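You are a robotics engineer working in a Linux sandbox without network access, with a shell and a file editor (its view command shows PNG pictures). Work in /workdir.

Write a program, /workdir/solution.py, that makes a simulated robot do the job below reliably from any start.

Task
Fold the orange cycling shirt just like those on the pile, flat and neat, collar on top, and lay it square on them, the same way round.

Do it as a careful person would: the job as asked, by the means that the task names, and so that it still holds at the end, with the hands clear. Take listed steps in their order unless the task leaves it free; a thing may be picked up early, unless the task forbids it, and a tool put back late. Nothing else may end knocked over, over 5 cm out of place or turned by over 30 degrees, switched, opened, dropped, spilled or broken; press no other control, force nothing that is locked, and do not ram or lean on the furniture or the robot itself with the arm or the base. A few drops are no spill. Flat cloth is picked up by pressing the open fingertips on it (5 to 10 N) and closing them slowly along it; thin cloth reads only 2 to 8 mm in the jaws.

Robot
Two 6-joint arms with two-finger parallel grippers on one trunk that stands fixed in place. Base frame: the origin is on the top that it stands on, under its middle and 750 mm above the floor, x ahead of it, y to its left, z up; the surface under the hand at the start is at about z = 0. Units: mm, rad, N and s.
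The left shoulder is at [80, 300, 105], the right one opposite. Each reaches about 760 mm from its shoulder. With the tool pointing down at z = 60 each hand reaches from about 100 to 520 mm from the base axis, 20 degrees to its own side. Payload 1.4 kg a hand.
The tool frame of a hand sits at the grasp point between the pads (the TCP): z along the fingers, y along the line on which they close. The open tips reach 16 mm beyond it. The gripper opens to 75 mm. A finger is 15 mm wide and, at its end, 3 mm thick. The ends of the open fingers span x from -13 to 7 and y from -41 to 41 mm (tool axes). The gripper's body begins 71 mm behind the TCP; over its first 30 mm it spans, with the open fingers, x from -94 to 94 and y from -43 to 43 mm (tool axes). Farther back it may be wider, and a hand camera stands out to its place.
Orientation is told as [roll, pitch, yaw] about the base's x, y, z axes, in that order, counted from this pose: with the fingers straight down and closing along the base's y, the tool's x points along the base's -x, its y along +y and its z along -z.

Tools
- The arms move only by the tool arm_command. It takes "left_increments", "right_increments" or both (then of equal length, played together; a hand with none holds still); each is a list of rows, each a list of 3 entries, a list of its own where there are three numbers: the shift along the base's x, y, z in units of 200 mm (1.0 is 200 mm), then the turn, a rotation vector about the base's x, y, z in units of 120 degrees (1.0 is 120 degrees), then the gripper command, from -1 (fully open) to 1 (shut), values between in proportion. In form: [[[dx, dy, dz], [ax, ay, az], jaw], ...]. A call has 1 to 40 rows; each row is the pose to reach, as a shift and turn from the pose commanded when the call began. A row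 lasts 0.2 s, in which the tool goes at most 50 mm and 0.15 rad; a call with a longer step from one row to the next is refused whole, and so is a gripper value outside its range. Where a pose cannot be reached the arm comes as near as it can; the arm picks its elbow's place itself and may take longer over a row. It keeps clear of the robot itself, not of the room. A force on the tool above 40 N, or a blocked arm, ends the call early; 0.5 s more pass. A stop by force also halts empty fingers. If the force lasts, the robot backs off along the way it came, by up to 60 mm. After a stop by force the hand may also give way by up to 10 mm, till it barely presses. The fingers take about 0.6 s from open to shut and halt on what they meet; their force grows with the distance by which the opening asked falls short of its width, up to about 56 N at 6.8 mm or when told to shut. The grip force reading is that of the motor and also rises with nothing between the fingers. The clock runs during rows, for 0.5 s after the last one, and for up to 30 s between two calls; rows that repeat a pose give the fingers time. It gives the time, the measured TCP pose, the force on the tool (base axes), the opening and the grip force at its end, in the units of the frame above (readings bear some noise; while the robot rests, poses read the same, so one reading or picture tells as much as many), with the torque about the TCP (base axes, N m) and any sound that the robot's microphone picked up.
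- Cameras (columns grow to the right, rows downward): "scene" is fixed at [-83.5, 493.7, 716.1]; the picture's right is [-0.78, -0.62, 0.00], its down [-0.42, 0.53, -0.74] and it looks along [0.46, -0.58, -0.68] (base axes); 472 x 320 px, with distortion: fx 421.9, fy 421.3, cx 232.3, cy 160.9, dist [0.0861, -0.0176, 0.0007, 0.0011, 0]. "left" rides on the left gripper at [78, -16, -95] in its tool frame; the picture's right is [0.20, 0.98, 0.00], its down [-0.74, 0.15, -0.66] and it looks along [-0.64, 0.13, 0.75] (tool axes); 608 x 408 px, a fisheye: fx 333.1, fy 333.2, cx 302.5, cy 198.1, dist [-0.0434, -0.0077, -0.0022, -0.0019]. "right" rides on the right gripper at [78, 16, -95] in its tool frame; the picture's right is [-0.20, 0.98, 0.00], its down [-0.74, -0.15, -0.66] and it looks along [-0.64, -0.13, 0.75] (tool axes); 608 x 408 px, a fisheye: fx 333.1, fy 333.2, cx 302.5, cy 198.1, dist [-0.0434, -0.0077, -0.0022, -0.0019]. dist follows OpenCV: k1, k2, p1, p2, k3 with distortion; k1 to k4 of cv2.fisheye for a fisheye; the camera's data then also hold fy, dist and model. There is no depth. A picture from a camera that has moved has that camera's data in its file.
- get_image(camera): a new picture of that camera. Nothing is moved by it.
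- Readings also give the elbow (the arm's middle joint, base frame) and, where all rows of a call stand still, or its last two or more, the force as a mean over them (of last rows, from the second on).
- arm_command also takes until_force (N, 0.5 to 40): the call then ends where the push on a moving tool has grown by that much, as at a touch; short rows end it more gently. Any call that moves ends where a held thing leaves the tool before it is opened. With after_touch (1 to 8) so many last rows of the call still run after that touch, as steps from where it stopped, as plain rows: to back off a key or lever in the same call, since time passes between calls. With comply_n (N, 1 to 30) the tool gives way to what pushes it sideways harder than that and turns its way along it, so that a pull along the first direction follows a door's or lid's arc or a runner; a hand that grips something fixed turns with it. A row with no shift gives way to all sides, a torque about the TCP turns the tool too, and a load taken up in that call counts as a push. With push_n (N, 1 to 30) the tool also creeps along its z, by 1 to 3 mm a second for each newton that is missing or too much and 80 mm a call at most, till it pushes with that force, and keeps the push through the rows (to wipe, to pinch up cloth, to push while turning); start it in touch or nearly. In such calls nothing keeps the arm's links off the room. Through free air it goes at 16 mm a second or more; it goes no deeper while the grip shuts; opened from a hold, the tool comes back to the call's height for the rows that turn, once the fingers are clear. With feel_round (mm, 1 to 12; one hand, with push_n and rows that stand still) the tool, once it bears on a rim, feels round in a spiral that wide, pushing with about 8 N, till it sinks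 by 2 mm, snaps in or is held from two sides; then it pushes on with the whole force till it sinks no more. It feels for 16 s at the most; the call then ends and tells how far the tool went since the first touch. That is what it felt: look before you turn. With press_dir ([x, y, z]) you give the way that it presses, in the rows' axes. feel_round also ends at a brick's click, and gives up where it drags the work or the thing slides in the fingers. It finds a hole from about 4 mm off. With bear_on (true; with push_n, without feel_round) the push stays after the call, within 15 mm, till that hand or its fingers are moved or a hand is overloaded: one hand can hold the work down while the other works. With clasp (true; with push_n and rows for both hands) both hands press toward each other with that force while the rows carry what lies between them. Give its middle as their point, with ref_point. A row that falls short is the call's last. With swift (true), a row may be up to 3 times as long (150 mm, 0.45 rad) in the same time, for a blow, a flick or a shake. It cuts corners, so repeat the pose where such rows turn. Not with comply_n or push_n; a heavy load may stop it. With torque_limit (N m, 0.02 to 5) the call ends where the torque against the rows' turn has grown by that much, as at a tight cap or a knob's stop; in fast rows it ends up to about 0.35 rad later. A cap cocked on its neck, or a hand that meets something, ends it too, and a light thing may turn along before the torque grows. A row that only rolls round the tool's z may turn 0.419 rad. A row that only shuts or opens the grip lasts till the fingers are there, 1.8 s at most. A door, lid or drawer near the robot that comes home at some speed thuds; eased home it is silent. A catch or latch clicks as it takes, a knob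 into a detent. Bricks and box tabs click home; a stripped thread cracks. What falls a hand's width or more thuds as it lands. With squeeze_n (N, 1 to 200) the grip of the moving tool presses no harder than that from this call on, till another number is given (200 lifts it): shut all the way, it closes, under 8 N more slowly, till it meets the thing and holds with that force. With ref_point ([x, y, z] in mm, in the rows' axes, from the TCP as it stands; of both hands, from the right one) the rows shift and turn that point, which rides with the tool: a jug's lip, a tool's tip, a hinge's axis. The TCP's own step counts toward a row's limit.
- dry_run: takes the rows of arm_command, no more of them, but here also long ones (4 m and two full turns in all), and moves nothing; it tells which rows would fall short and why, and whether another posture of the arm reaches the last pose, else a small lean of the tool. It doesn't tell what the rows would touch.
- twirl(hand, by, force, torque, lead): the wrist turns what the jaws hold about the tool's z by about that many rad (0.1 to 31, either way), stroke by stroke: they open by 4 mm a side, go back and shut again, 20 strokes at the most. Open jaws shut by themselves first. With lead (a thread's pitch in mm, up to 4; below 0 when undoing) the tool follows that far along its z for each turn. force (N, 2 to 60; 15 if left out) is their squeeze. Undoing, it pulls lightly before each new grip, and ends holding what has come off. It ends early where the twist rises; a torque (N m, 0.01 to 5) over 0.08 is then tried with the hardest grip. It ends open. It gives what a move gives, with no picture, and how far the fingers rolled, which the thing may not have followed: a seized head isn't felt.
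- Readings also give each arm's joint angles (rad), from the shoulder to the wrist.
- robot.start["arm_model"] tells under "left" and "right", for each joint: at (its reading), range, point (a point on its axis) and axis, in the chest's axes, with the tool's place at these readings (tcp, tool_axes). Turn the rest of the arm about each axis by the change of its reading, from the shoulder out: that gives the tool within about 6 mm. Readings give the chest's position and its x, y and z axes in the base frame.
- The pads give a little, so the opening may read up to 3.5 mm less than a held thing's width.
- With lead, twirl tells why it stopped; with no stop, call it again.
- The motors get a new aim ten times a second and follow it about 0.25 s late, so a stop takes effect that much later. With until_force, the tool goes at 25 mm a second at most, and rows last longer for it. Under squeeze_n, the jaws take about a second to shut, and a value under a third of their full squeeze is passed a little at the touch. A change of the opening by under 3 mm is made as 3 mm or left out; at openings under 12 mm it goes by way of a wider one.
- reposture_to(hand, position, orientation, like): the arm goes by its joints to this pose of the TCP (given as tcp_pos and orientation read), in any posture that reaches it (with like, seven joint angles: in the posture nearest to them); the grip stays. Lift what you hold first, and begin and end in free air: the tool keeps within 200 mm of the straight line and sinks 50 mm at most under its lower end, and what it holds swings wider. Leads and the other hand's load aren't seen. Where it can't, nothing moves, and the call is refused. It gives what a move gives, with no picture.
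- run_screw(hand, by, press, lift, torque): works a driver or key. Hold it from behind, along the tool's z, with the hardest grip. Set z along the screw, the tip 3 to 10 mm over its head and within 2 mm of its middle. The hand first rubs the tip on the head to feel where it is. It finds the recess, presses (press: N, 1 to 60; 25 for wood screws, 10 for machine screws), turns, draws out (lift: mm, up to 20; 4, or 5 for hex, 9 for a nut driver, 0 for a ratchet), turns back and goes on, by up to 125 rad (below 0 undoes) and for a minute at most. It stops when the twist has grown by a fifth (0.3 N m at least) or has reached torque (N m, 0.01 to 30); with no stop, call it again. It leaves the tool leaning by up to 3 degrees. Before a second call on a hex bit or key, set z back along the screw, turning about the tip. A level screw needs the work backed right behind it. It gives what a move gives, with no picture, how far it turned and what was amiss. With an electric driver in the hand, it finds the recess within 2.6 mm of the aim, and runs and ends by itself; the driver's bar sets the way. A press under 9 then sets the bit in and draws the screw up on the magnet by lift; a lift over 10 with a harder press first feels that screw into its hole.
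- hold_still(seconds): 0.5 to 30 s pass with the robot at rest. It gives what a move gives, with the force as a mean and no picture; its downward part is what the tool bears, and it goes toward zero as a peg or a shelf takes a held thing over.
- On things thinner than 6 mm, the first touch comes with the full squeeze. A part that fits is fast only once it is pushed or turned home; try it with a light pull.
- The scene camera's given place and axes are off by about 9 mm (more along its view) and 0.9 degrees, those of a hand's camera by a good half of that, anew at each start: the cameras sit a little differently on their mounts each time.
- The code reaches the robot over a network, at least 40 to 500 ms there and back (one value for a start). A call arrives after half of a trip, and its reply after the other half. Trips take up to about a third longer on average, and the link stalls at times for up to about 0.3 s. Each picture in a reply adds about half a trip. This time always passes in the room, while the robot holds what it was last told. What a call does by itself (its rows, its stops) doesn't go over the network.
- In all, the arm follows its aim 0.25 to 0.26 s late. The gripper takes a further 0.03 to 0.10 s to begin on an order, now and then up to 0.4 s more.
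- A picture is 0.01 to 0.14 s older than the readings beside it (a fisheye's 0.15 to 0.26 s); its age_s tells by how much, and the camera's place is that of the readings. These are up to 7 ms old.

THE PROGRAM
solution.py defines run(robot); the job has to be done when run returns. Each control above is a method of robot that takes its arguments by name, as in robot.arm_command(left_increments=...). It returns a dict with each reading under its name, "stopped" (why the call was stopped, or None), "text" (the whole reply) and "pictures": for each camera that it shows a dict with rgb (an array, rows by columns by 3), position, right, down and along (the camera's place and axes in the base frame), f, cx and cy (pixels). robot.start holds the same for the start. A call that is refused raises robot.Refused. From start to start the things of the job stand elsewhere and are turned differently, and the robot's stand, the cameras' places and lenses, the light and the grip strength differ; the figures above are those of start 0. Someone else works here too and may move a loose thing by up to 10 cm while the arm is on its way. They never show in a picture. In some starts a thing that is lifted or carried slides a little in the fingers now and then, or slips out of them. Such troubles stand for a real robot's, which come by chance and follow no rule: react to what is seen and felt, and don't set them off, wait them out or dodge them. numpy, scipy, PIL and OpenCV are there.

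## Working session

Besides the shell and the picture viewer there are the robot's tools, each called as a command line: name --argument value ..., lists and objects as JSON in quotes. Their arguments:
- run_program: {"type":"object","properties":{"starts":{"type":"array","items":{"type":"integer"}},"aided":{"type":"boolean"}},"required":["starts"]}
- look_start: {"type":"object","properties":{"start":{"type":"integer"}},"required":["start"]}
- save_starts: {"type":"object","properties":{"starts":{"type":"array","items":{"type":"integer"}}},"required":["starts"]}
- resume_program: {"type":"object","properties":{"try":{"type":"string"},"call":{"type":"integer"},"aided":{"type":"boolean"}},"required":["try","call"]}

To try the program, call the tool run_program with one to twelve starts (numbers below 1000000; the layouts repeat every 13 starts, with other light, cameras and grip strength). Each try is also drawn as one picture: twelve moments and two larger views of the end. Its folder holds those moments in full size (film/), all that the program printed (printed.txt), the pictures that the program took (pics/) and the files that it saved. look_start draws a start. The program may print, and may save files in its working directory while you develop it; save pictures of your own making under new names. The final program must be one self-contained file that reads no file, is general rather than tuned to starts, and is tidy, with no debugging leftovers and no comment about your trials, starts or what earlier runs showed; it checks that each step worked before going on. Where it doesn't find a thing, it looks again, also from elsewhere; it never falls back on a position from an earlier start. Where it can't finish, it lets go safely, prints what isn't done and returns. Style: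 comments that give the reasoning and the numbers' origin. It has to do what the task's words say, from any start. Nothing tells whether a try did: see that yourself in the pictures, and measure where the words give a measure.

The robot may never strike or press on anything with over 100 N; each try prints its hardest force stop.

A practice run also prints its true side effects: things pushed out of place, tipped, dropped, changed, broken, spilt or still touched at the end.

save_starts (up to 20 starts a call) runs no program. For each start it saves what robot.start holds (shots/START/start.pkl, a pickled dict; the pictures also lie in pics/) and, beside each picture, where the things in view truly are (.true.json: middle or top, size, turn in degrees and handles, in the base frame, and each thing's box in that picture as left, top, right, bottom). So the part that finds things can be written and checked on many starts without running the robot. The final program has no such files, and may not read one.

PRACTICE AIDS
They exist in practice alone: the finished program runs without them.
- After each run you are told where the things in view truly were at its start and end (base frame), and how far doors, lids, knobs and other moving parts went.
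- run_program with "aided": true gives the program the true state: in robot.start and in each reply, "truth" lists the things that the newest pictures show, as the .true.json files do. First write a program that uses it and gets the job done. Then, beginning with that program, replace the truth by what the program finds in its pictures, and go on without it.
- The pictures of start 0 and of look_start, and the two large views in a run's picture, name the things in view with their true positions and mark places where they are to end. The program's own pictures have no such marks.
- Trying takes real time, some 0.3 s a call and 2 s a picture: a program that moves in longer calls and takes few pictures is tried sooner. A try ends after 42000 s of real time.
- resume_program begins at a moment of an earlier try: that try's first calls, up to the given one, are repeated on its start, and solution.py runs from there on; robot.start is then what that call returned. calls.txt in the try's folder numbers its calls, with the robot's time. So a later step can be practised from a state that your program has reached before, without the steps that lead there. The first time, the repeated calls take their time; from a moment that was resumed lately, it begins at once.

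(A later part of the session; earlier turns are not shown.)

```bash
cd /workdir; cat dev/hooks.py; cat dev/mont.py; ls runs/030_start79
```

```text
# ======================= development only =======================
import warnings; warnings.simplefilter('ignore')
import time as _time, pickle as _pickle, traceback as _tb
_S = dict(n=0, t0=_time.time(), views=[], job=None)
def _log(*a):
    with open('log.txt', 'a') as f: print(*a, file=f)
def _top(view, frame, z, ur, vr, res=1.0):
    U, V = np.meshgrid(np.arange(*ur, res), np.arange(*vr, res), indexing='ij')
    xy = frame.world(np.stack([U, V], -1)); c, A = view.pose()
    uv = project(view.lens, (np.dstack([xy, np.full(U.shape, z)]) - c) @ A.T).astype(np.float32)
    im = cv2.remap(np.ascontiguousarray(view.rgb[:, :, ::-1]), uv[..., 0], uv[..., 1], cv2.INTER_CUBIC)
    for u in range(-200, 600, 50):
        for v in range(-300, 301, 50):
            cv2.circle(im, (int((v - vr[0]) / res), int((u - ur[0]) / res)), 1, (255, 0, 0) if u and v else (0, 160, 0), -1)
    return im
def _save(im, tag):
    _S['n'] += 1; cv2.imwrite(f"v{_S['n']:02d}_{tag}.jpg", im, [1, 93])
def _keep(tag, view, frame):
    _S['views'].append(dict(tag=tag, hand=view.arm.hand, lens=view.lens, pose=view.pose(), shut=view.shut, origin=frame.origin, angle=frame.angle))
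    _pickle.dump(_S['views'], open('views.pkl', 'wb'))
_S['moves'] = []
def _detail(w):
    A, B = w
    for qa, qb in zip(w[A], w[B]):
        (pa, Ta), (pb, Tb) = A.tip(qa), B.tip(qb); v = unit(pa - pb); g0 = Goal(np.zeros(3), 0, np.zeros(3))
        sa, sb = A.misfit(qa, g0, 0)[1], B.misfit(qb, g0, 0)[1]
        g = np.linalg.norm(sa[:, None] - sb, axis=-1) - A.RADII[:, None] - A.RADII
        d = lambda T: '%3.0f/%3.0f cam%4.1f' % (np.degrees(np.arcsin(T[:, 2] @ v)), np.degrees(np.arcsin(T[:2, 2] @ -normal(v))), T[:, 0] @ v)
        _log('  PLANDETAIL', np.round(pa), np.round(pb), 'sep %.0f gap %.0f' % (np.linalg.norm(pa - pb), g.min()), np.unravel_index(g.argmin(), g.shape)[0], np.unravel_index(g.argmin(), g.shape)[1], d(Ta), d(Tb), np.round(qa, 1), np.round(qb, 1))
    return True
def note(what, *a):
    r = np.round; job = _S['job']
    if what in ('hover', 'shut', 'pinched', 'apex', 'laid'):
        if what == 'pinched': _log('GAP', job.stage, *[x.read('finger_gap') for x in a])
        if what in SNAP.get(job.stage, ()):
            for arm in a:
                v = arm.picture(); _keep(what, v, job.frame); _save(v.rgb[:, :, ::-1], job.stage + '_' + what + arm.hand[0])
            if what in ('apex', 'laid') and job.stage in SCENE: _save(job.robot.get_image(camera='scene')['pictures']['scene']['rgb'][:, :, ::-1], job.stage + '_' + what + 'S')
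    elif what == 'moved':
        arm, rows, aim, o = a; tip, tool = arm.tip(); err = arm.read_pose()[0] - aim[0]; R = arm.reading
        _S['moves'].append(dict(hand=arm.hand, aim=aim, q=arm.posture() - arm.offsets, F=arm.read('wrist_force'), T=arm.read('wrist_torque'), o=o, text=R.get('text'), n=len(rows)))
        _pickle.dump(_S['moves'], open('moves.pkl', 'wb'))
        _log(f" t={R['time']:.1f} {arm.hand[0]} n={len(rows)} tip {r(tip)} err {r(err)} lean {np.degrees(np.arccos(-tool[2,2])):.0f} hd {np.degrees(bearing(tool[:,1])):.0f} F {arm.read('wrist_force')} gap {arm.read('finger_gap')} q {r(arm.posture(),1)}", 'sw' if o else '', R['stopped'] or '', 'SHORT '+R['text'].split('arm can:')[1].split(chr(10))[0][:110] if 'arm can:' in R.get('text','') else '')
        if R['stopped'] and 'held thing' not in R['stopped']: print('stop', job.stage, R['stopped'][15:70])
    elif what == 'plan' and len(a[0]) == 2: _detail(a[0]); _log('PLAN lr', round(a[1], 1))
    elif what == 'plan':
        _log('PLAN', ''.join(x.hand[0] for x in a[0]), round(a[1], 1))
        for arm, way in a[0].items():
            for q in way: tip, T = arm.tip(q); _log('  PLANDETAIL', r(tip), 'reach %.0f lean %.0f hd %.0f' % (arm.reach(tip[:2]), np.degrees(np.arccos(-T[2, 2])), np.degrees(bearing(T[:, 1]))), r(q, 2))
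    elif what == 'trouble': _log(_tb.format_exc())
    elif what == 'calibrated': _log('CAL', r(job.frame.origin), r(np.degrees(job.frame.angle), 1), r(job.shirt.half[-1]), r(a[1], 2), [r(np.degrees(x.offsets), 1) for x in job.arms]); _variant(job.frame.origin)
    elif what == 'pile': p = job.pile; _log('PILE', r(p.frame.origin), r(np.degrees(p.frame.angle), 1), r(p.length), r(p.width), p.height); a[1:] and _keep(what, a[1], p.frame)
    elif what == 'table': _save(np.clip(job.table.margins*1.5+(job.table.margins>0)*60,0,255).astype(np.uint8)[::-1,::-1].repeat(2,0).repeat(2,1), 'table')
    elif what == 'watch':
        _log('WATCH', a[1].arm.hand, r(job.frame.origin), r(np.degrees(job.frame.angle), 1)); _keep(what, a[1], job.frame)
        _save(_top(a[1], job.frame, 6, (-50, 470), (-190, 190)), 'top')
    elif what == 'packet':
        p = job.packet; _log('PACKET', a[1].arm.hand, r(p.frame.origin), r(np.degrees(p.frame.angle), 1), r(p.length), r(p.width)); _keep(what, a[1], p.frame)
        if not p.height: _save(_top(a[1], p.frame, 12, (-160, 160), (-150, 150), .7), 'pack')
        else: _save(_top(a[1], job.pile.frame, 52, (-160, 160), (-150, 150), .7), 'final')
    elif what == 'final':
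        _keep(what, a[1], job.pile.frame); _save(_top(a[1], job.pile.frame, 55, (-160, 160), (-150, 150), .7), 'final')
    else: _log(what.upper(), *[r(x, 2) if isinstance(x, (np.ndarray, float)) else x for x in a])
def _staged(name):
    fn = getattr(Job, name)
    def g(self, *a, **k):
        self.stage = name; _log('==', name); out = fn(self, *a, **k)
        if out is False: _log('FAILED', name)
        return out
    setattr(Job, name, g)
for _n in ('survey', 'fold_sleeve', 'slide', 'fold_in_half', 'lay', 'push_pile'): _staged(_n)
_init = Job.__init__
def _init2(self, robot): _init(self, robot); _S['job'] = self
Job.__init__ = _init2
def _variant(neck):
    key = int(np.argmin(np.linalg.norm(np.array(NECKS) - neck[:2], axis=1)))
    globals().update(VARIANTS.get(key, {})); _log('VARIANT', key, VARIANTS.get(key))
_run = run
def run(robot):
    try: _run(robot)
    except Exception: _log(_tb.format_exc()); print(_tb.format_exc()[-120:])
    _log('real', round(_time.time() - _S['t0']))
exec(open('/workdir/dev/viz.py').read())
# usage: mont.py run starts(comma) pattern(comma) scale [cols]
run=sys.argv[1]; starts=sys.argv[2].split(','); pats=sys.argv[3].split(','); sc=float(sys.argv[4])
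rows=[]
for s in starts:
    fs=sorted(f for p in pats for f in glob.glob(f'/workdir/runs/{run}_start{s}/v*{p}.jpg'))
    rows.append([lab(cv2.resize(cv2.imread(f),None,fx=sc,fy=sc,interpolation=cv2.INTER_AREA),s+' '+os.path.basename(f)[1:-4]) for f in fs])
if len(sys.argv)>5: n=int(sys.argv[5]); ims=sum(rows,[])
else:
    n=max(map(len,rows)); b=np.zeros((10,10,3),np.uint8); ims=sum([r+[b]*(n-len(r)) for r in rows],[])
m=tile(ims,n); cv2.imwrite('/workdir/dev/m.png',m); print(m.shape)
calls.txt
film
film.png
log.txt
moves.pkl
pics
printed.txt
solution.py
v01_table.jpg
v02_top.jpg
v03_top.jpg
v04_top.jpg
v05_top.jpg
v06_top.jpg
v07_pack.jpg
v08_pack.jpg
v09_pack.jpg
v10_final.jpg
v11_final.jpg
v12_final.jpg
views.pkl
```

```bash
cd /workdir; python3 dev/mont.py 030 79 top,pack,final 0.75 6
```

```text
(784, 1944, 3)
```

View /workdir/dev/m.png

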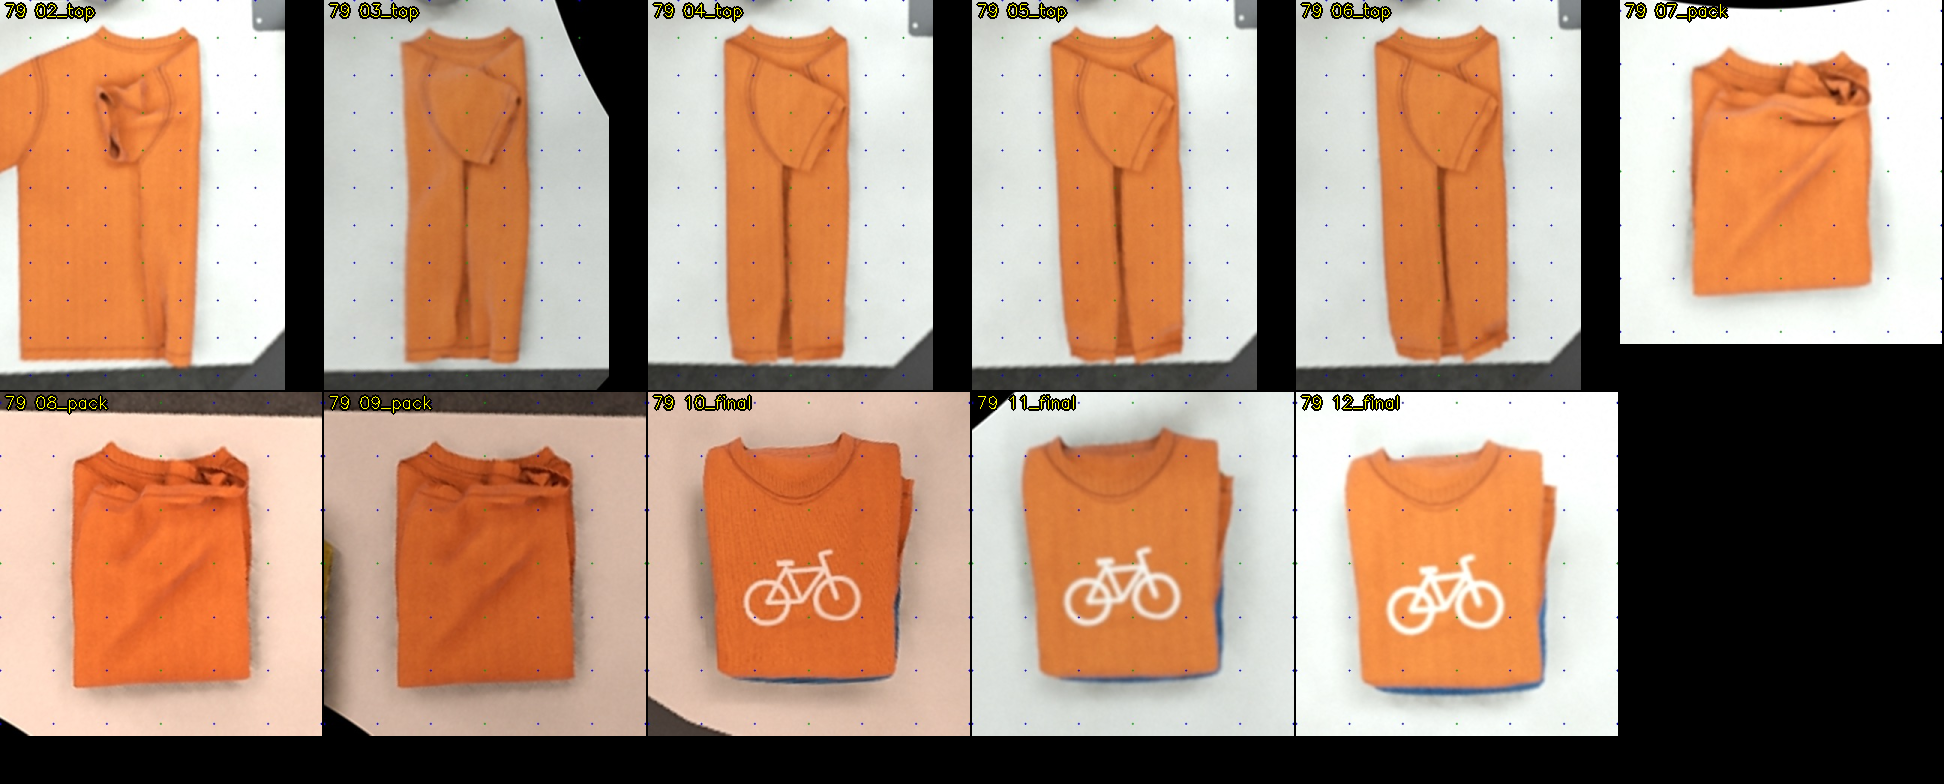

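```bash
cd /workdir; cat dev/finals.py; python3 dev/finals.py 030 76,77,78,79,80,81,82,83,84,86,87,88 0.8 4 0; cp dev/m.png dev/m030.png; python3 dev/finals.py 023 64,65,66,67,68,69,70,71,72,73,74,75 0.8 4 0; cp dev/m.png dev/m023.png
```

```text
exec(open('/workdir/dev/viz.py').read())
# usage: finals.py run starts scale cols indices(comma)
ims=[]; r=sys.argv[1]
for s in sys.argv[2].split(','):
    fs=sorted(glob.glob(f'/workdir/runs/{r}_start{s}/v*final.jpg'))
    for idx in map(int,sys.argv[5].split(',')):
        if idx>=len(fs) or not fs: im=np.zeros((458,429,3),np.uint8)
        else:
            im=cv2.imread(fs[idx])
            c=lambda u,v:(int((v+150)/.7),int((u+160)/.7))
            cv2.rectangle(im,c(-114.5,-94.5),c(114.5,94.5),(0,255,0),1)
        ims.append(lab(cv2.resize(im,None,fx=float(sys.argv[3]),fy=float(sys.argv[3]),interpolation=cv2.INTER_AREA),f'{s}:{idx}'))
m=tile(ims,int(sys.argv[4])); cv2.imwrite('/workdir/dev/m.png',m); print(m.shape)
(1104, 1380, 3)
(1104, 1380, 3)
```

View /workdir/dev/m030.png

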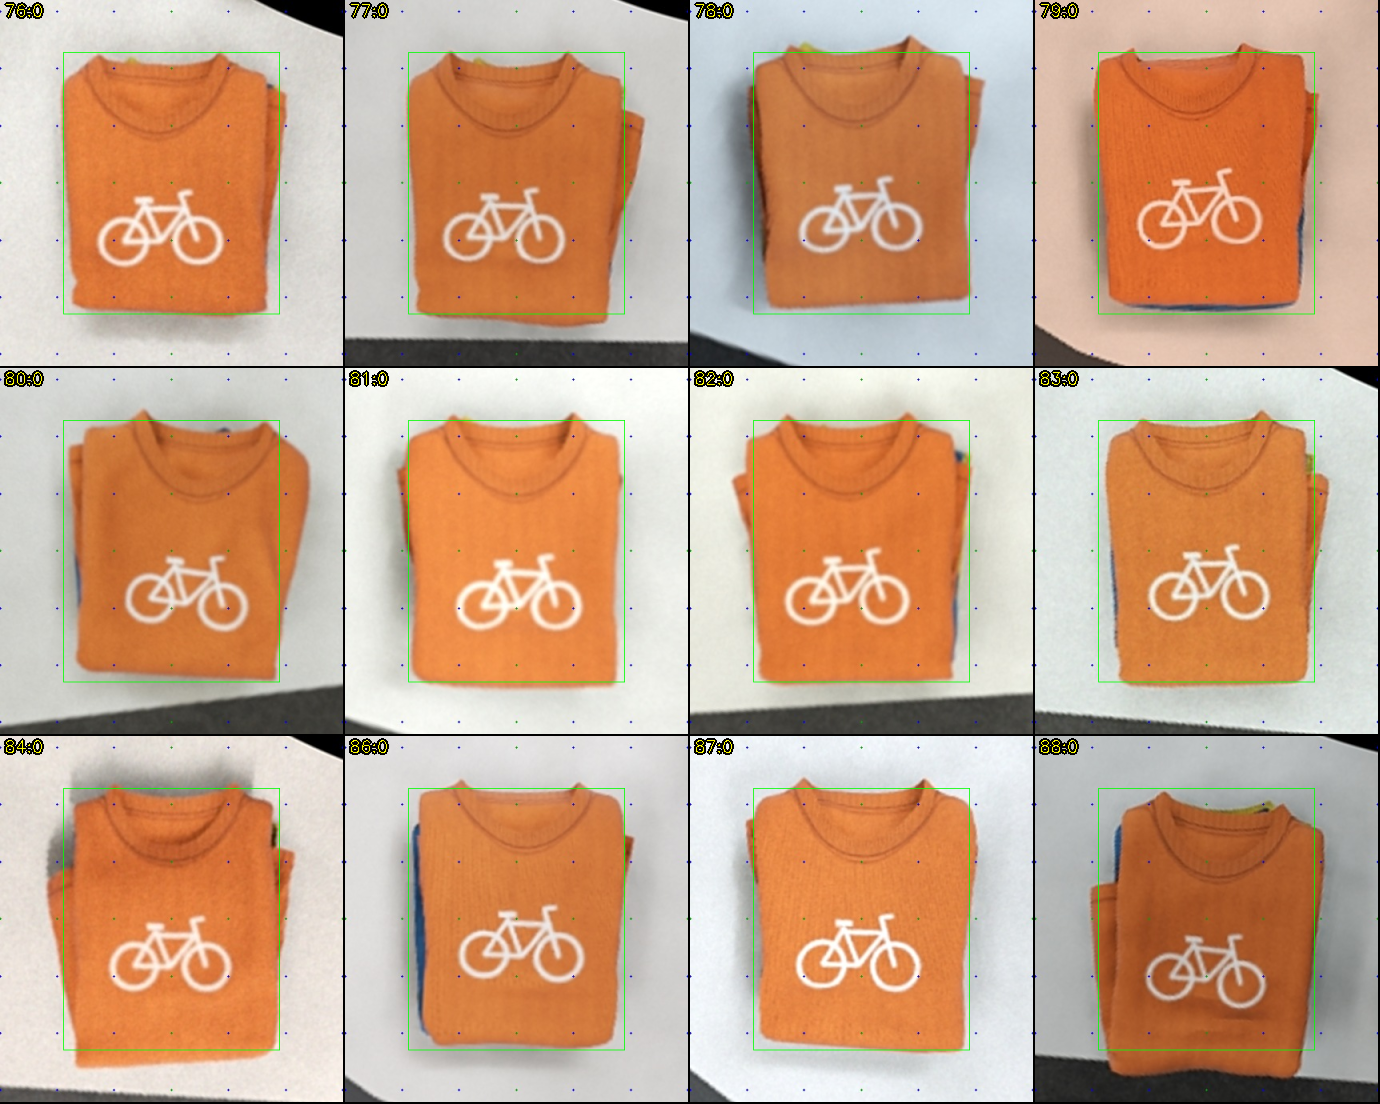

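View /workdir/dev/m023.png

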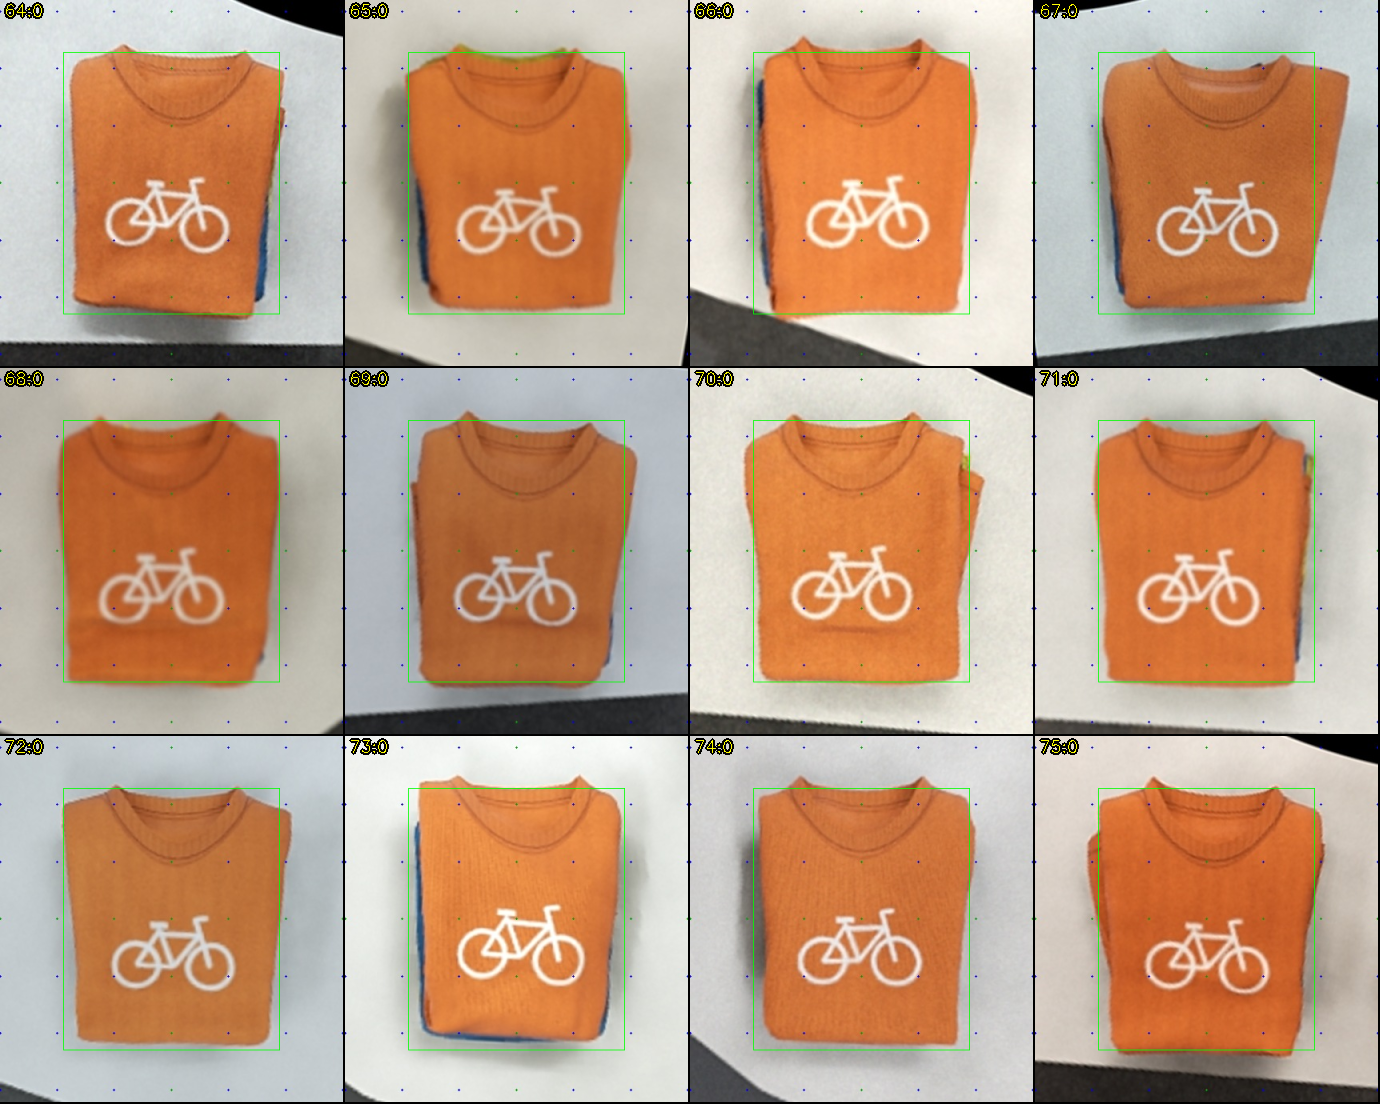

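```bash
cd /workdir; cat dev/meas.py; python3 dev/meas.py 030; python3 dev/meas.py 023; grep -h MISFIT runs/030_start*/log.txt
```

```text
"""usage: meas.py run [idx] : outline of the stacked shirt in the pile's frame, from the saved view"""
import pickle,glob,re,sys,types
exec(open('/workdir/src/a_base.py').read()); exec(open('/workdir/src/b_see.py').read()); exec(open('/workdir/src/c_pile.py').read())
class V(View):
    def __init__(s,d): s.rgb=d['lens']['rgb']; s.lens=d['lens']; s.p=d['pose']; s.shut=d['shut']; s.arm=types.SimpleNamespace(hand=d['hand'])
    def pose(s,error=None): return s.p
def measure(d):
    vs=pickle.load(open(d+'/views.pkl','rb')); L=open(d+'/log.txt').read()
    n=len(re.findall('PACKET',L[:L.index('MISFIT')])); pk=[i for i,v in enumerate(vs) if v['tag']=='packet'][n-1]
    m=[float(x) for x in re.findall(r'PILE \[\s*(\S+)\s+(\S+?)\s*\] (\S+)',L[:L.index('MISFIT')])[-1]]
    view=V(vs[pk]); e=view.shirt_edge(); return Frame(m[:2],np.radians(m[2])).local(view.on_plane(e[0][e[1]],50))
if __name__=='__main__':
  for d in sorted(glob.glob('/workdir/runs/'+sys.argv[1]+'_*'),key=lambda d:(open(d+'/log.txt').readline(),d)):
    try: l=measure(d)
    except Exception as ex: print(d[-7:],'-',ex); continue
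    us=(-85,-55,-25,20,60,95); S=np.array([[end_at(l[:,::-1],u,w) for u in us] for w in (-1,1)])
    r=cv2.minAreaRect(l.astype(np.float32)); fill=cv2.contourArea(l.astype(np.float32))/r[1][0]/r[1][1]
    print(d[-7:].replace('tart',''),'L',S[0].round().astype(int),'R',S[1].round().astype(int),'box u %.0f %.0f v %.0f %.0f'%(l[:,0].min(),l[:,0].max(),l[:,1].min(),l[:,1].max()),'size %.0f x %.0f fill %.2f'%(*sorted(r[1]),fill), re.sub(r"'snap.*|[' {}]|VARIANT",'',open(d+'/log.txt').readline().strip())[:70])
s76 L [-96 -96 -95 -92 -90 -87] R [ 99 101  96  90  85  84] box u -114 117 v -97 101 size 197 x 232 fill 0.87 ==survey
s77 L [-95 -97 -95 -91 -90 -87] R [ 95 112 109  97  87  82] box u -116 126 v -97 112 size 208 x 241 fill 0.83 ==survey
s78 L [-99 -99 -96 -89 -87 -84] R [108 104  99  93  95  96] box u -129 111 v -99 108 size 208 x 235 fill 0.85 ==survey
s79 L [-99 -98 -96 -90 -88 -87] R [94 97 93 85 82 82] box u -123 107 v -99 97 size 197 x 230 fill 0.86 ==survey
s80 L [-91 -89 -86 -83 -83 -84] R [119 121 117 108  98  92] box u -124 114 v -91 121 size 213 x 232 fill 0.85 ==survey
s81 L [ -98 -104 -100  -90  -90  -92] R [90 94 90 87 88 88] box u -120 121 v -105 94 size 198 x 241 fill 0.88 ==survey
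s82 L [-102 -114 -106  -97  -94  -91] R [90 94 90 85 82 80] box u -122 117 v -114 96 size 209 x 237 fill 0.83 ==survey
s83 L [-88 -89 -87 -83 -81 -78] R [ 90 107 103  95  90  89] box u -123 119 v -90 107 size 196 x 240 fill 0.86 ==survey
s84 L [ -86  -86 -110 -103  -96  -89] R [ 92 108 102  98  94  93] box u -118 131 v -110 108 size 218 x 247 fill 0.83 ==survey
s86 L [-87 -85 -84 -80 -82 -83] R [ 95 102  95  91  89  87] box u -122 114 v -87 103 size 190 x 234 fill 0.88 ==survey
s87 L [-101  -99  -92  -88  -90  -89] R [101 102  98  92  89  91] box u -123 118 v -101 102 size 204 x 240 fill 0.86 ==survey
s88 L [ -75  -78 -101  -99  -96  -93] R [ 99 104 102  97  92  89] box u -112 140 v -102 104 size 202 x 251 fill 0.85 ==survey
s64 L [-90 -89 -88 -85 -86 -87] R [98 99 93 85 76 74] box u -121 119 v -90 99 size 190 x 234 fill 0.87 ==survey
s65 L [-98 -94 -93 -82 -78 -79] R [ 96  99 100  92  86  83] box u -120 113 v -98 100 size 194 x 237 fill 0.85 ==survey
s66 L [-87 -87 -90 -88 -81 -83] R [100 101  99  92  89  85] box u -128 123 v -90 101 size 191 x 251 fill 0.86 ==survey
s67 L [-91 -93 -90 -85 -76 -77] R [125 121 114 106  96  89] box u -117 110 v -93 125 size 216 x 228 fill 0.82 ==survey
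s68 L [ -99 -100  -99  -94  -93  -92] R [94 94 92 87 85 80] box u -122 120 v -100 94 size 194 x 241 fill 0.88 ==survey
s69 L [-86 -94 -92 -89 -86 -86] R [105 103  99  89  83  81] box u -123 120 v -94 105 size 196 x 244 fill 0.84 ==survey
s70 L [-104 -104  -99  -93  -92  -91] R [ 90 107 100  90  85  86] box u -122 117 v -104 107 size 211 x 239 fill 0.83 ==survey
s71 L [-97 -99 -97 -91 -90 -89] R [86 92 91 86 82 80] box u -117 119 v -99 93 size 192 x 235 fill 0.88 ==survey
s72 L [-96 -94 -92 -86 -84 -83] R [105 103  98  93  89  86] box u -117 111 v -96 105 size 201 x 226 fill 0.87 ==survey
s73 L [-86 -85 -83 -81 -80 -81] R [92 90 89 84 81 76] box u -126 107 v -86 92 size 179 x 233 fill 0.89 ==survey
s74 L [-91 -90 -88 -84 -87 -86] R [100  99  95  89  85  85] box u -125 111 v -91 100 size 190 x 236 fill 0.89 ==survey
s75 L [ -95 -105 -102  -93  -85  -85] R [101 104  98  88  84  83] box u -125 121 v -105 104 size 208 x 244 fill 0.82 ==survey
MISFIT [-7. -2. -3.  2.] [  4.   0.  -5.   7.   0. -10.] [ 0.1  -0.84] -0.04
MISFIT [ 1.  1.  5. 12.] [  4.   0.  -3.   4.  11. -10.] [3.16 1.69] -0.06
MISFIT [ 5. 14. -3. -8.] [ 6. -2. -8. 12.  0.  2.] [-9.04  2.13] 0.0
MISFIT [ -9.   2. -10.  -9.] [  5.  -2.  -7.   3.  -7. -12.] [-7.18 -2.27] -0.02
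MISFIT [-4. -9. -9. -3.] [ -3.  -8. -11.  27.  19.   2.] [-4.41 12.58] -0.06
MISFIT [4. 6. 4. 5.] [11.  3. -2. -1. -6. -6.] [ 1.04 -3.47] 0.04
MISFIT [-1.  4.  2. -0.] [ 19.   5.  -1.   3.  -4. -11.] [-2.14 -6.4 ] 0.02
MISFIT [ 2. 10.  5.  3.] [ -3.  -8. -12.  13.   6.  -3.] [-1.57  6.  ] 0.0
MISFIT [ 3.  4. 14.  8.] [-9. 14. -2. -1.  7. -0.] [4.39 0.13] -0.05
MISFIT [ 7.  4. -4. -1.] [ -7. -11. -10.   9.  -1.  -5.] [-4.    5.24] -0.03
MISFIT [ 8.  7. -6.  1.] [ 6. -6. -5.  6. -0. -5.] [-3.54  1.36] -0.01
MISFIT [ -5. -15.  24.  24.] [-17.   9.   2.  11.   7.  -3.] [14.66  1.48] -0.12
```

```bash
cd /workdir; python3 dev/mont.py 030 84,88,77,80 top,pack 0.7 6
```

```text
(1830, 1812, 3)
```

View /workdir/dev/m.png

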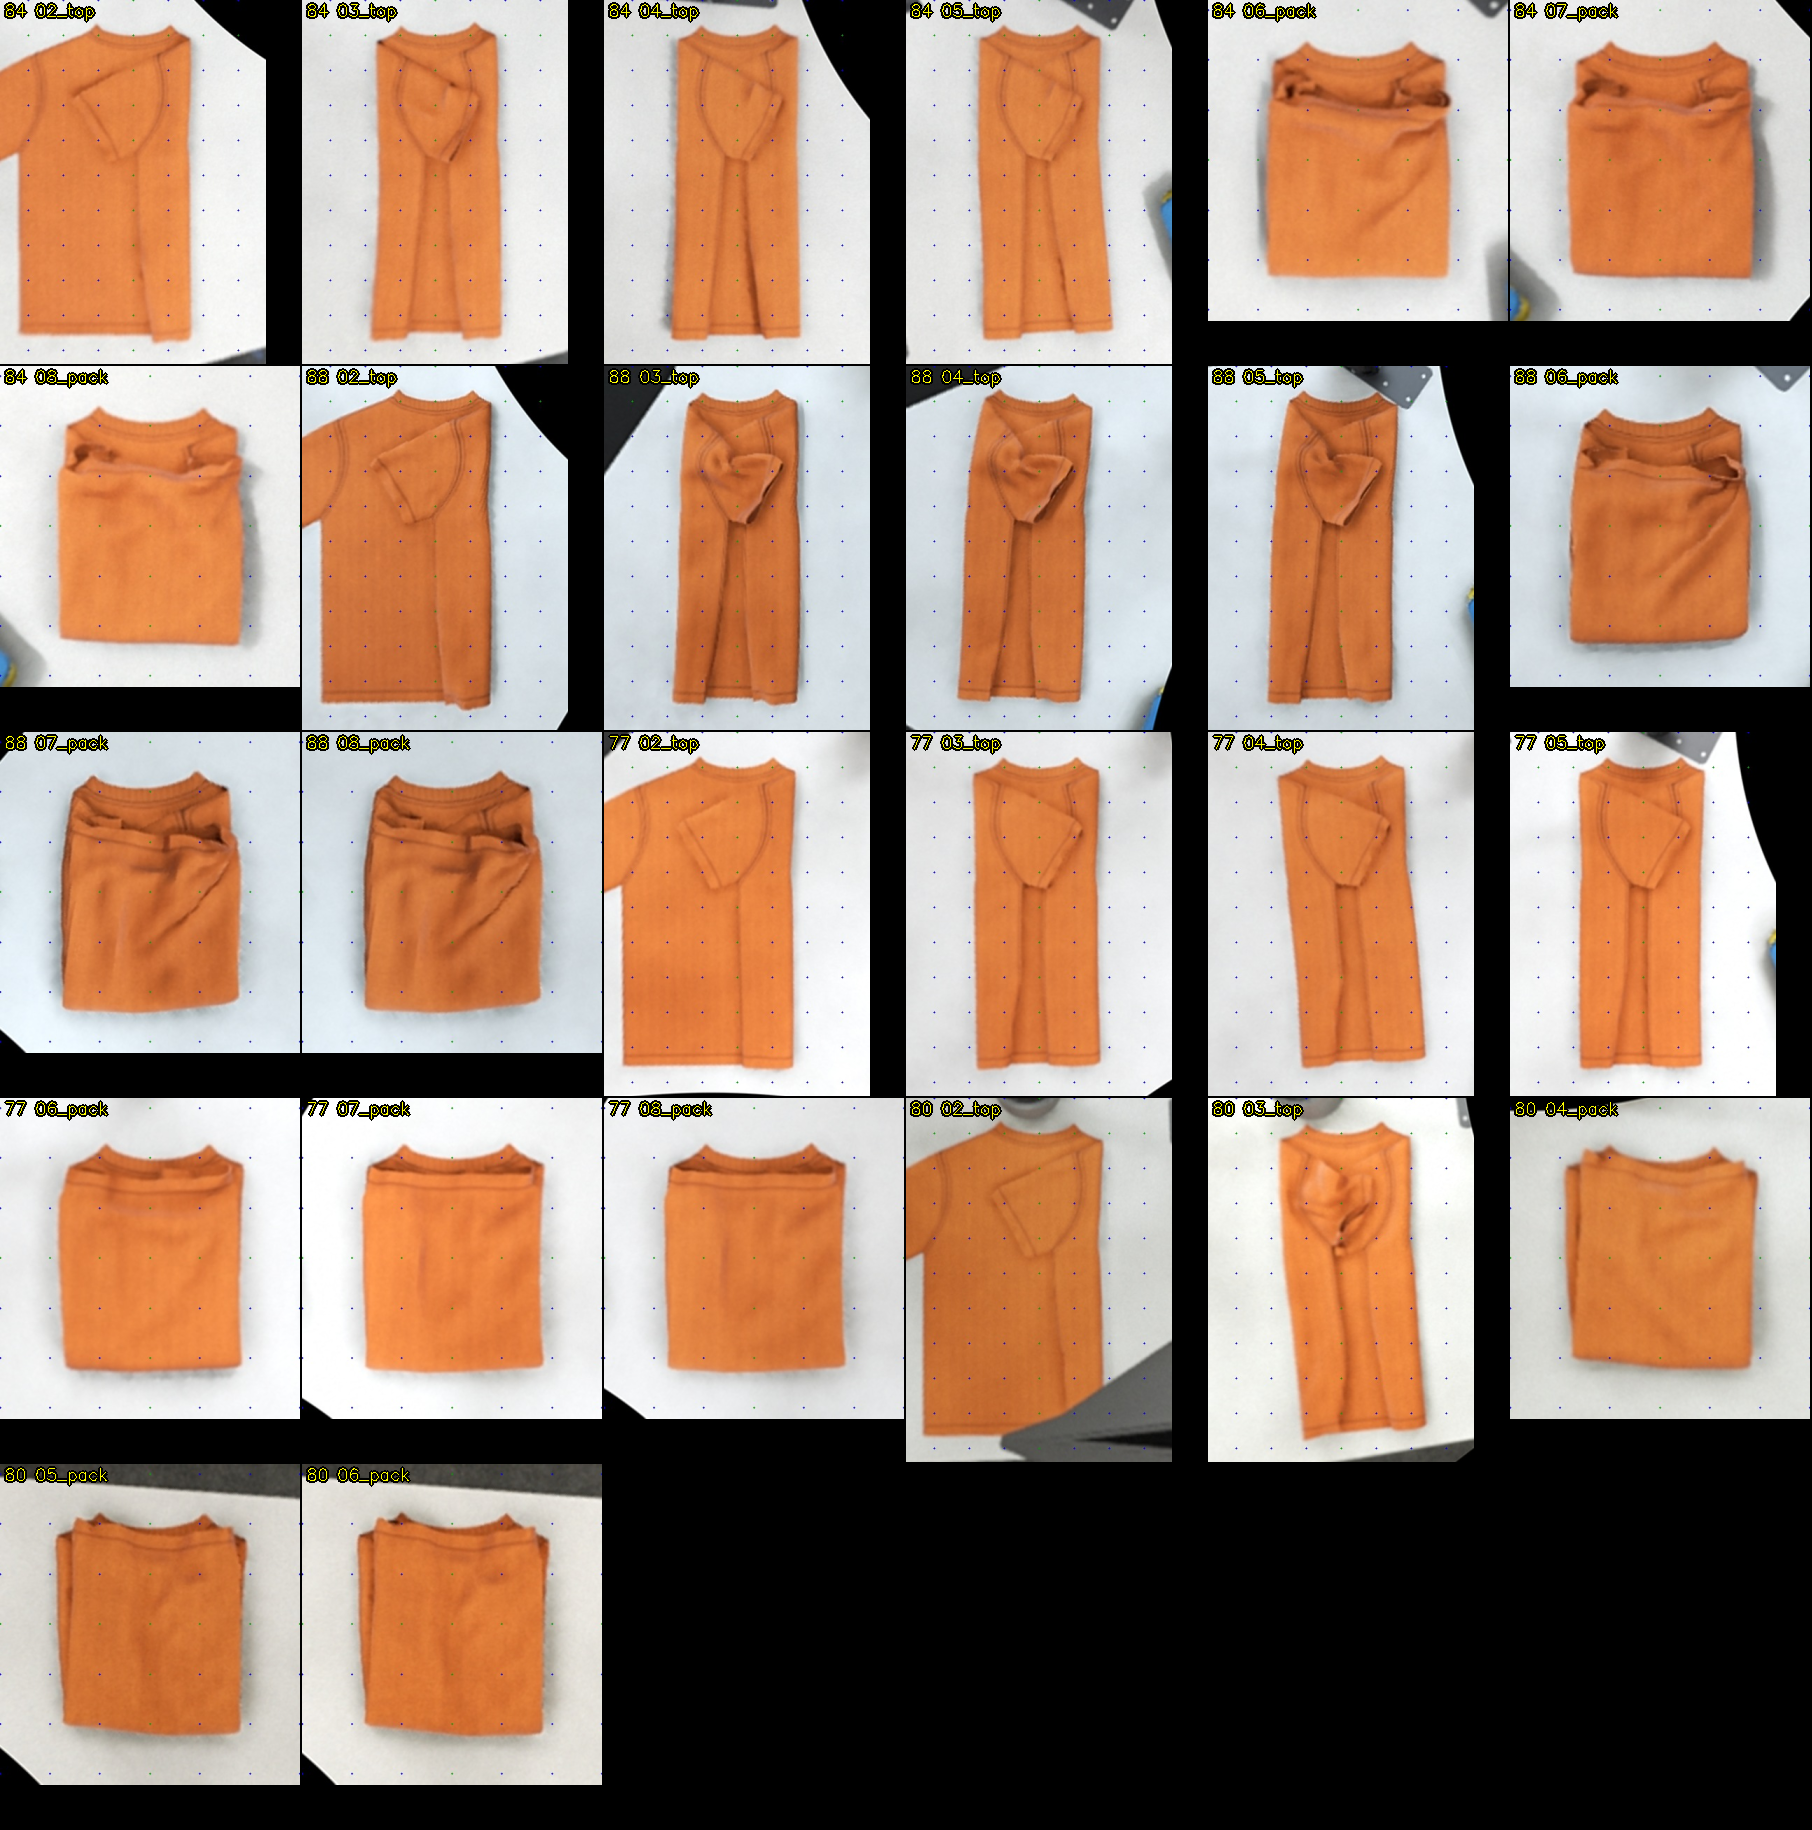

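```bash
cd /workdir; for s in 030_start80 023_start67 030_start88 030_start77; do echo "#### $s"; awk '/== fold_sleeve/{n++} n>=1 && /STEPS/{exit} n>=2{print}' runs/$s/log.txt | cut -c1-200; done
```

```text
#### 030_start80
== fold_sleeve
PLAN l 15.8
  PLANDETAIL [ 190. -213.    2.] reach 529 lean 14 hd 125 [1.17 1.04 0.74 1.3  1.34 1.78]
  PLANDETAIL [ 195. -179.   40.] reach 497 lean 4 hd 110 [1.19 0.94 0.74 1.41 1.52 1.55]
  PLANDETAIL [ 199. -121.   64.] reach 444 lean 0 hd 96 [1.16 0.77 0.94 1.43 1.57 1.27]
  PLANDETAIL [195. -63.  63.] reach 388 lean 0 hd 82 [1.13 0.55 1.31 1.28 1.57 0.99]
  PLANDETAIL [184. -10.  38.] reach 334 lean 0 hd 69 [1.11 0.38 1.66 1.11 1.57 0.74]
  PLANDETAIL [177.  18.  14.] reach 306 lean 0 hd 62 [1.1  0.31 1.85 0.98 1.57 0.61]
 t=48.5 l n=5 tip [ 187. -207.  110.] err [-4.  5. -2.] lean 21 hd 130 F [-1.1  1.6 -0.5] gap 30.0 q [1.1 0.8 0.8 1.3 1.3 1.9] sw  
 t=49.5 l n=2 tip [ 187. -210.   61.] err [-3.  3.  4.] lean 18 hd 130 F [-4.2  8.4 -1.6] gap 30.0 q [1.2 0.9 0.8 1.3 1.3 1.9]   
INPLACE left 134 [-1.84  0.08] 0.55
 t=50.7 l n=1 tip [ 191. -214.   39.] err [-1.  1.  5.] lean 17 hd 129 F [ 2.2 -2.7  1.1] gap 30.0 q [1.2 1.  0.8 1.3 1.3 1.8]   
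 t=52.3 l n=5 tip [ 192. -216.   13.] err [-0. -0. 13.] lean 15 hd 126 F [-1.8  3.9  1.5] gap 30.0 q [1.2 1.  0.8 1.3 1.3 1.8]   
 t=56.4 l n=17 tip [ 188. -209.   12.] err [ -7. -19.  48.] lean 14 hd 127 F [ 0.5 -0.9 11.5] gap 3.0 q [1.2 1.  0.8 1.3 1.3 1.8]   
 t=58.0 l n=5 tip [ 189. -211.   16.] err [ -3.   4. -10.] lean 16 hd 127 F [-1.9  2.7 -1.5] gap 3.0 q [1.2 1.  0.8 1.3 1.3 1.8]   
GAP fold_sleeve 3.0
 t=59.4 l n=4 tip [180. -13.  39.] err [-4. -3.  0.] lean 0 hd 69 F [ 1.4 -4.1  0.4] gap 2.7 q [1.1 0.4 1.6 1.1 1.6 0.8] sw  
 t=60.4 l n=2 tip [175.  13.  18.] err [-2. -4.  4.] lean 1 hd 62 F [ 0.8 -3.7  0.8] gap 2.7 q [1.1 0.3 1.8 1.  1.6 0.6]   
 t=62.5 l n=5 tip [191.  51.  25.] err [-3.  2. -3.] lean 1 hd 62 F [-0.3 -0.8 -1.1] gap 24.6 q [1.  0.2 1.9 1.  1.6 0.5]   
 t=64.1 l n=4 tip [192.  50. 115.] err [-1.  1. -4.] lean 1 hd 62 F [-1.1  1.9 -3.1] gap 24.6 q [1.  0.2 1.6 1.4 1.6 0.5]   
 t=66.3 l n=8 tip [318. 106. 446.] err [-2. -3.  1.] lean 54 hd -78 F [0.  0.  1.4] gap 0.0 q [ 0.9 -0.1  0.9  1.4  1.9 -1.9] sw  
WATCH left [79. 25.] -8.6
#### 023_start67
== fold_sleeve
PLAN l 14.1
  PLANDETAIL [ 194. -208.    2.] reach 526 lean 12 hd 125 [1.17 1.03 0.75 1.3  1.36 1.78]
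  PLANDETAIL [ 198. -173.   41.] reach 493 lean 3 hd 111 [1.19 0.93 0.75 1.42 1.54 1.56]
  PLANDETAIL [ 201. -113.   67.] reach 436 lean 0 hd 98 [1.15 0.72 1.01 1.41 1.57 1.28]
  PLANDETAIL [195. -52.  66.] reach 378 lean 0 hd 84 [1.11 0.5  1.37 1.27 1.57 1.  ]
  PLANDETAIL [183.   3.  40.] reach 321 lean 0 hd 71 [1.09 0.33 1.72 1.09 1.57 0.75]
  PLANDETAIL [176.  32.  14.] reach 292 lean 0 hd 64 [1.08 0.26 1.91 0.97 1.57 0.63]
 t=45.0 l n=5 tip [ 196. -206.  109.] err [ 1.  2. -3.] lean 20 hd 130 F [-0.8  1.8 -0.4] gap 29.9 q [1.1 0.8 0.8 1.4 1.3 1.8] sw  
 t=45.9 l n=2 tip [ 194. -207.   61.] err [-0.  1.  4.] lean 17 hd 130 F [-3.8  7.  -2. ] gap 29.9 q [1.1 0.9 0.8 1.4 1.3 1.9]   
INPLACE left 127 [-6.33  1.83] 0.79
 t=46.9 l n=1 tip [ 189. -207.   37.] err [1. 1. 3.] lean 16 hd 127 F [-3.1  8.  -1.4] gap 29.9 q [1.2 1.  0.8 1.3 1.3 1.8]   
 t=48.6 l n=5 tip [ 190. -211.   11.] err [ 2. -3. 11.] lean 15 hd 125 F [ 1.6 -4.5  3.5] gap 29.9 q [1.2 1.  0.8 1.3 1.3 1.8]   
 t=52.7 l n=17 tip [ 190. -208.    8.] err [ -3. -25.  46.] lean 14 hd 125 F [-1.4  5.1  8.4] gap 3.1 q [1.2 1.  0.8 1.3 1.3 1.8]   
 t=54.3 l n=5 tip [ 189. -206.   20.] err [ 1.  2. -6.] lean 14 hd 125 F [-0.9  2.7 -1.7] gap 3.1 q [1.2 1.  0.8 1.3 1.3 1.8]   
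GAP fold_sleeve 3.1
 t=55.9 l n=4 tip [185.  -1.  35.] err [ 1. -5. -4.] lean 0 hd 71 F [ 0.4 -2.9  1.7] gap 2.7 q [1.1 0.4 1.7 1.1 1.6 0.8] sw  
 t=57.0 l n=3 tip [178.  25.  16.] err [ 2. -7.  2.] lean 1 hd 65 F [ 1.2 -3.4  2.2] gap 2.7 q [1.1 0.3 1.9 1.  1.6 0.6]   
 t=58.6 l n=5 tip [188.  65.  24.] err [-2.  1. -4.] lean 1 hd 64 F [-1.8  2.4 -2. ] gap 23.8 q [1.  0.2 2.  1.  1.6 0.5]   
 t=60.1 l n=4 tip [189.  65. 116.] err [-2.  1. -5.] lean 1 hd 64 F [-0.7  1.2 -2.4] gap 23.8 q [1.  0.1 1.7 1.4 1.6 0.5]   
 t=62.3 l n=8 tip [298.  79. 447.] err [ 2. -0.  2.] lean 54 hd -84 F [ 0.3 -1.   2.7] gap 0.0 q [ 1.  -0.1  0.9  1.4  1.9 -1.9] sw  
WATCH left [74. 30.] -8.0
#### 030_start88
== fold_sleeve
PLAN r 0.0
  PLANDETAIL [ 505. -503.    2.] reach 489 lean 0 hd 156 [-0.34  0.98  0.81  1.35  1.57 -1.49]
  PLANDETAIL [ 489. -473.   39.] reach 463 lean 0 hd 147 [-0.3   0.86  0.87  1.41  1.57 -1.29]
  PLANDETAIL [ 459. -425.   64.] reach 418 lean 0 hd 133 [-0.22  0.69  1.08  1.37  1.57 -0.97]
  PLANDETAIL [ 422. -381.   62.] reach 371 lean 0 hd 119 [-0.15  0.52  1.36  1.27  1.57 -0.65]
  PLANDETAIL [ 382. -345.   38.] reach 325 lean 0 hd 105 [-0.09  0.38  1.66  1.11  1.57 -0.36]
  PLANDETAIL [ 359. -327.   14.] reach 301 lean 0 hd 99 [-0.06  0.32  1.84  0.99  1.57 -0.21]
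 t=49.4 r n=9 tip [ 506. -499.  110.] err [ 0.  4. -2.] lean 9 hd 163 F [-2.2  0.5 -1.6] gap 30.0 q [-0.3  0.8  0.8  1.4  1.6 -1.6] sw  
 t=50.4 r n=2 tip [ 506. -500.   60.] err [1. 3. 4.] lean 4 hd 163 F [-2.4  0.1  0. ] gap 30.0 q [-0.3  0.9  0.8  1.4  1.6 -1.6]   
INPLACE right 158 [-8.55  2.37] 0.74
 t=51.8 r n=2 tip [ 498. -503.   38.] err [2. 1. 4.] lean 1 hd 156 F [ 5.3 -1.1  1.7] gap 30.0 q [-0.3  0.9  0.8  1.5  1.6 -1.5]   
 t=53.5 r n=5 tip [ 495. -503.   -1.] err [-1.  1.  1.] lean 1 hd 156 F [ 4.5 -1.   3.8] gap 30.0 q [-0.3  0.9  0.9  1.3  1.6 -1.5]   
 t=57.5 r n=17 tip [ 497. -503.   -4.] err [ 12. -10.  35.] lean 0 hd 156 F [-3.4  1.4  6.7] gap 3.2 q [-0.3  0.9  0.9  1.3  1.6 -1.5]   
 t=59.2 r n=5 tip [ 495. -502.   22.] err [-1.  1. -5.] lean 1 hd 156 F [-2.6  0.8 -1.1] gap 3.2 q [-0.4  0.9  0.8  1.4  1.6 -1.5]   
GAP fold_sleeve 3.2
 t=60.6 r n=4 tip [ 384. -346.   34.] err [ 2. -1. -4.] lean 1 hd 106 F [ 3.7 -0.6  0.7] gap 3.2 q [-0.1  0.4  1.6  1.1  1.6 -0.4] sw  
 t=61.8 r n=2 tip [ 362. -329.   13.] err [ 2. -2. -1.] lean 0 hd 99 F [ 2.5  0.8 -0.6] gap 3.2 q [-0.1  0.3  1.8  1.   1.6 -0.2]   
 t=63.6 r n=5 tip [ 350. -292.   24.] err [-4.  1. -4.] lean 1 hd 99 F [-0.1 -0.4 -1.5] gap 24.0 q [ 0.   0.3  1.8  1.   1.6 -0.1]   
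 t=65.1 r n=4 tip [ 352. -290.  114.] err [-1.  2. -7.] lean 1 hd 98 F [ 0.7 -1.1 -1. ] gap 24.0 q [ 0.   0.3  1.5  1.4  1.6 -0.1]   
 t=67.3 r n=8 tip [ 382. -291.  441.] err [-0.  1. -4.] lean 54 hd -40 F [-0.6  0.7 -2.9] gap 0.0 q [-0.3 -0.2  1.   1.4  1.3  1.9] sw  
WATCH right [ 289. -420.] 37.0
#### 030_start77
== fold_sleeve
PLAN r 0.0
  PLANDETAIL [ 530. -430.    2.] reach 488 lean 0 hd 171 [-0.19  0.94  0.89  1.32  1.57 -1.59]
  PLANDETAIL [ 506. -405.   39.] reach 459 lean 0 hd 162 [-0.14  0.81  0.96  1.37  1.57 -1.4 ]
  PLANDETAIL [ 465. -366.   64.] reach 410 lean 0 hd 148 [-0.07  0.63  1.18  1.34  1.57 -1.08]
  PLANDETAIL [ 417. -334.   62.] reach 359 lean 0 hd 134 [-0.01  0.45  1.45  1.24  1.57 -0.78]
  PLANDETAIL [ 369. -310.   38.] reach 309 lean 0 hd 121 [ 0.03  0.31  1.75  1.08  1.57 -0.5 ]
  PLANDETAIL [ 343. -298.   14.] reach 283 lean 0 hd 114 [ 0.06  0.25  1.93  0.96  1.57 -0.36]
 t=65.5 r n=11 tip [ 529. -427.  117.] err [-0.  3.  5.] lean 9 hd 174 F [-7.3  1.5 -2.5] gap 30.0 q [-0.2  0.8  0.8  1.5  1.6 -1.6] sw  
 t=66.9 r n=2 tip [ 529. -428.   64.] err [-1.  2.  7.] lean 4 hd 174 F [-4.1  1.7 -0.1] gap 30.0 q [-0.2  0.9  0.8  1.5  1.6 -1.6]   
INPLACE right 126 [-1.56 -3.22] 0.53
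 t=69.2 r n=1 tip [ 530. -433.   41.] err [1. 2. 6.] lean 1 hd 172 F [-8.1  2.4 -1.4] gap 30.0 q [-0.2  0.9  0.7  1.5  1.6 -1.6]   
 t=71.2 r n=5 tip [ 531. -434.    7.] err [2. 1. 9.] lean 1 hd 171 F [2.8 0.2 5.3] gap 30.0 q [-0.2  0.9  0.9  1.3  1.6 -1.6]   
 t=75.8 r n=17 tip [ 531. -433.    6.] err [15. -8. 37.] lean 0 hd 171 F [3.  0.1 9.2] gap 3.0 q [-0.2  0.9  0.9  1.3  1.6 -1.6]   
 t=77.9 r n=5 tip [ 530. -433.   20.] err [ 1.  2. -6.] lean 1 hd 171 F [-5.7  0.9 -2.4] gap 2.9 q [-0.2  1.   0.8  1.4  1.6 -1.6]   
GAP fold_sleeve 2.9
 t=79.7 r n=4 tip [ 374. -310.   36.] err [ 5. -1. -2.] lean 0 hd 121 F [ 4.9 -1.   1.4] gap 3.0 q [ 0.   0.3  1.7  1.1  1.6 -0.5] sw  
 t=81.2 r n=2 tip [ 349. -300.   16.] err [ 5. -2.  2.] lean 1 hd 114 F [ 4.3 -0.2  2.4] gap 3.0 q [ 0.1  0.3  1.9  1.   1.6 -0.4]   
 t=83.3 r n=5 tip [ 326. -267.   23.] err [-3. -1. -5.] lean 1 hd 114 F [-0.4  0.  -0.7] gap 23.7 q [ 0.2  0.2  1.9  1.   1.6 -0.3]   
 t=85.3 r n=4 tip [ 327. -266.  115.] err [-2. -0. -5.] lean 1 hd 114 F [-1.  -0.4 -2. ] gap 23.7 q [ 0.2  0.2  1.6  1.4  1.6 -0.3]   
 t=87.7 r n=7 tip [ 358. -190.  439.] err [ 4. -3.  1.] lean 55 hd 0 F [-1.1  0.3 -2.6] gap 0.0 q [ 0.  -0.1  0.9  1.4  1.2  1.6] sw  
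WATCH right [ 281. -382.] 47.5
```

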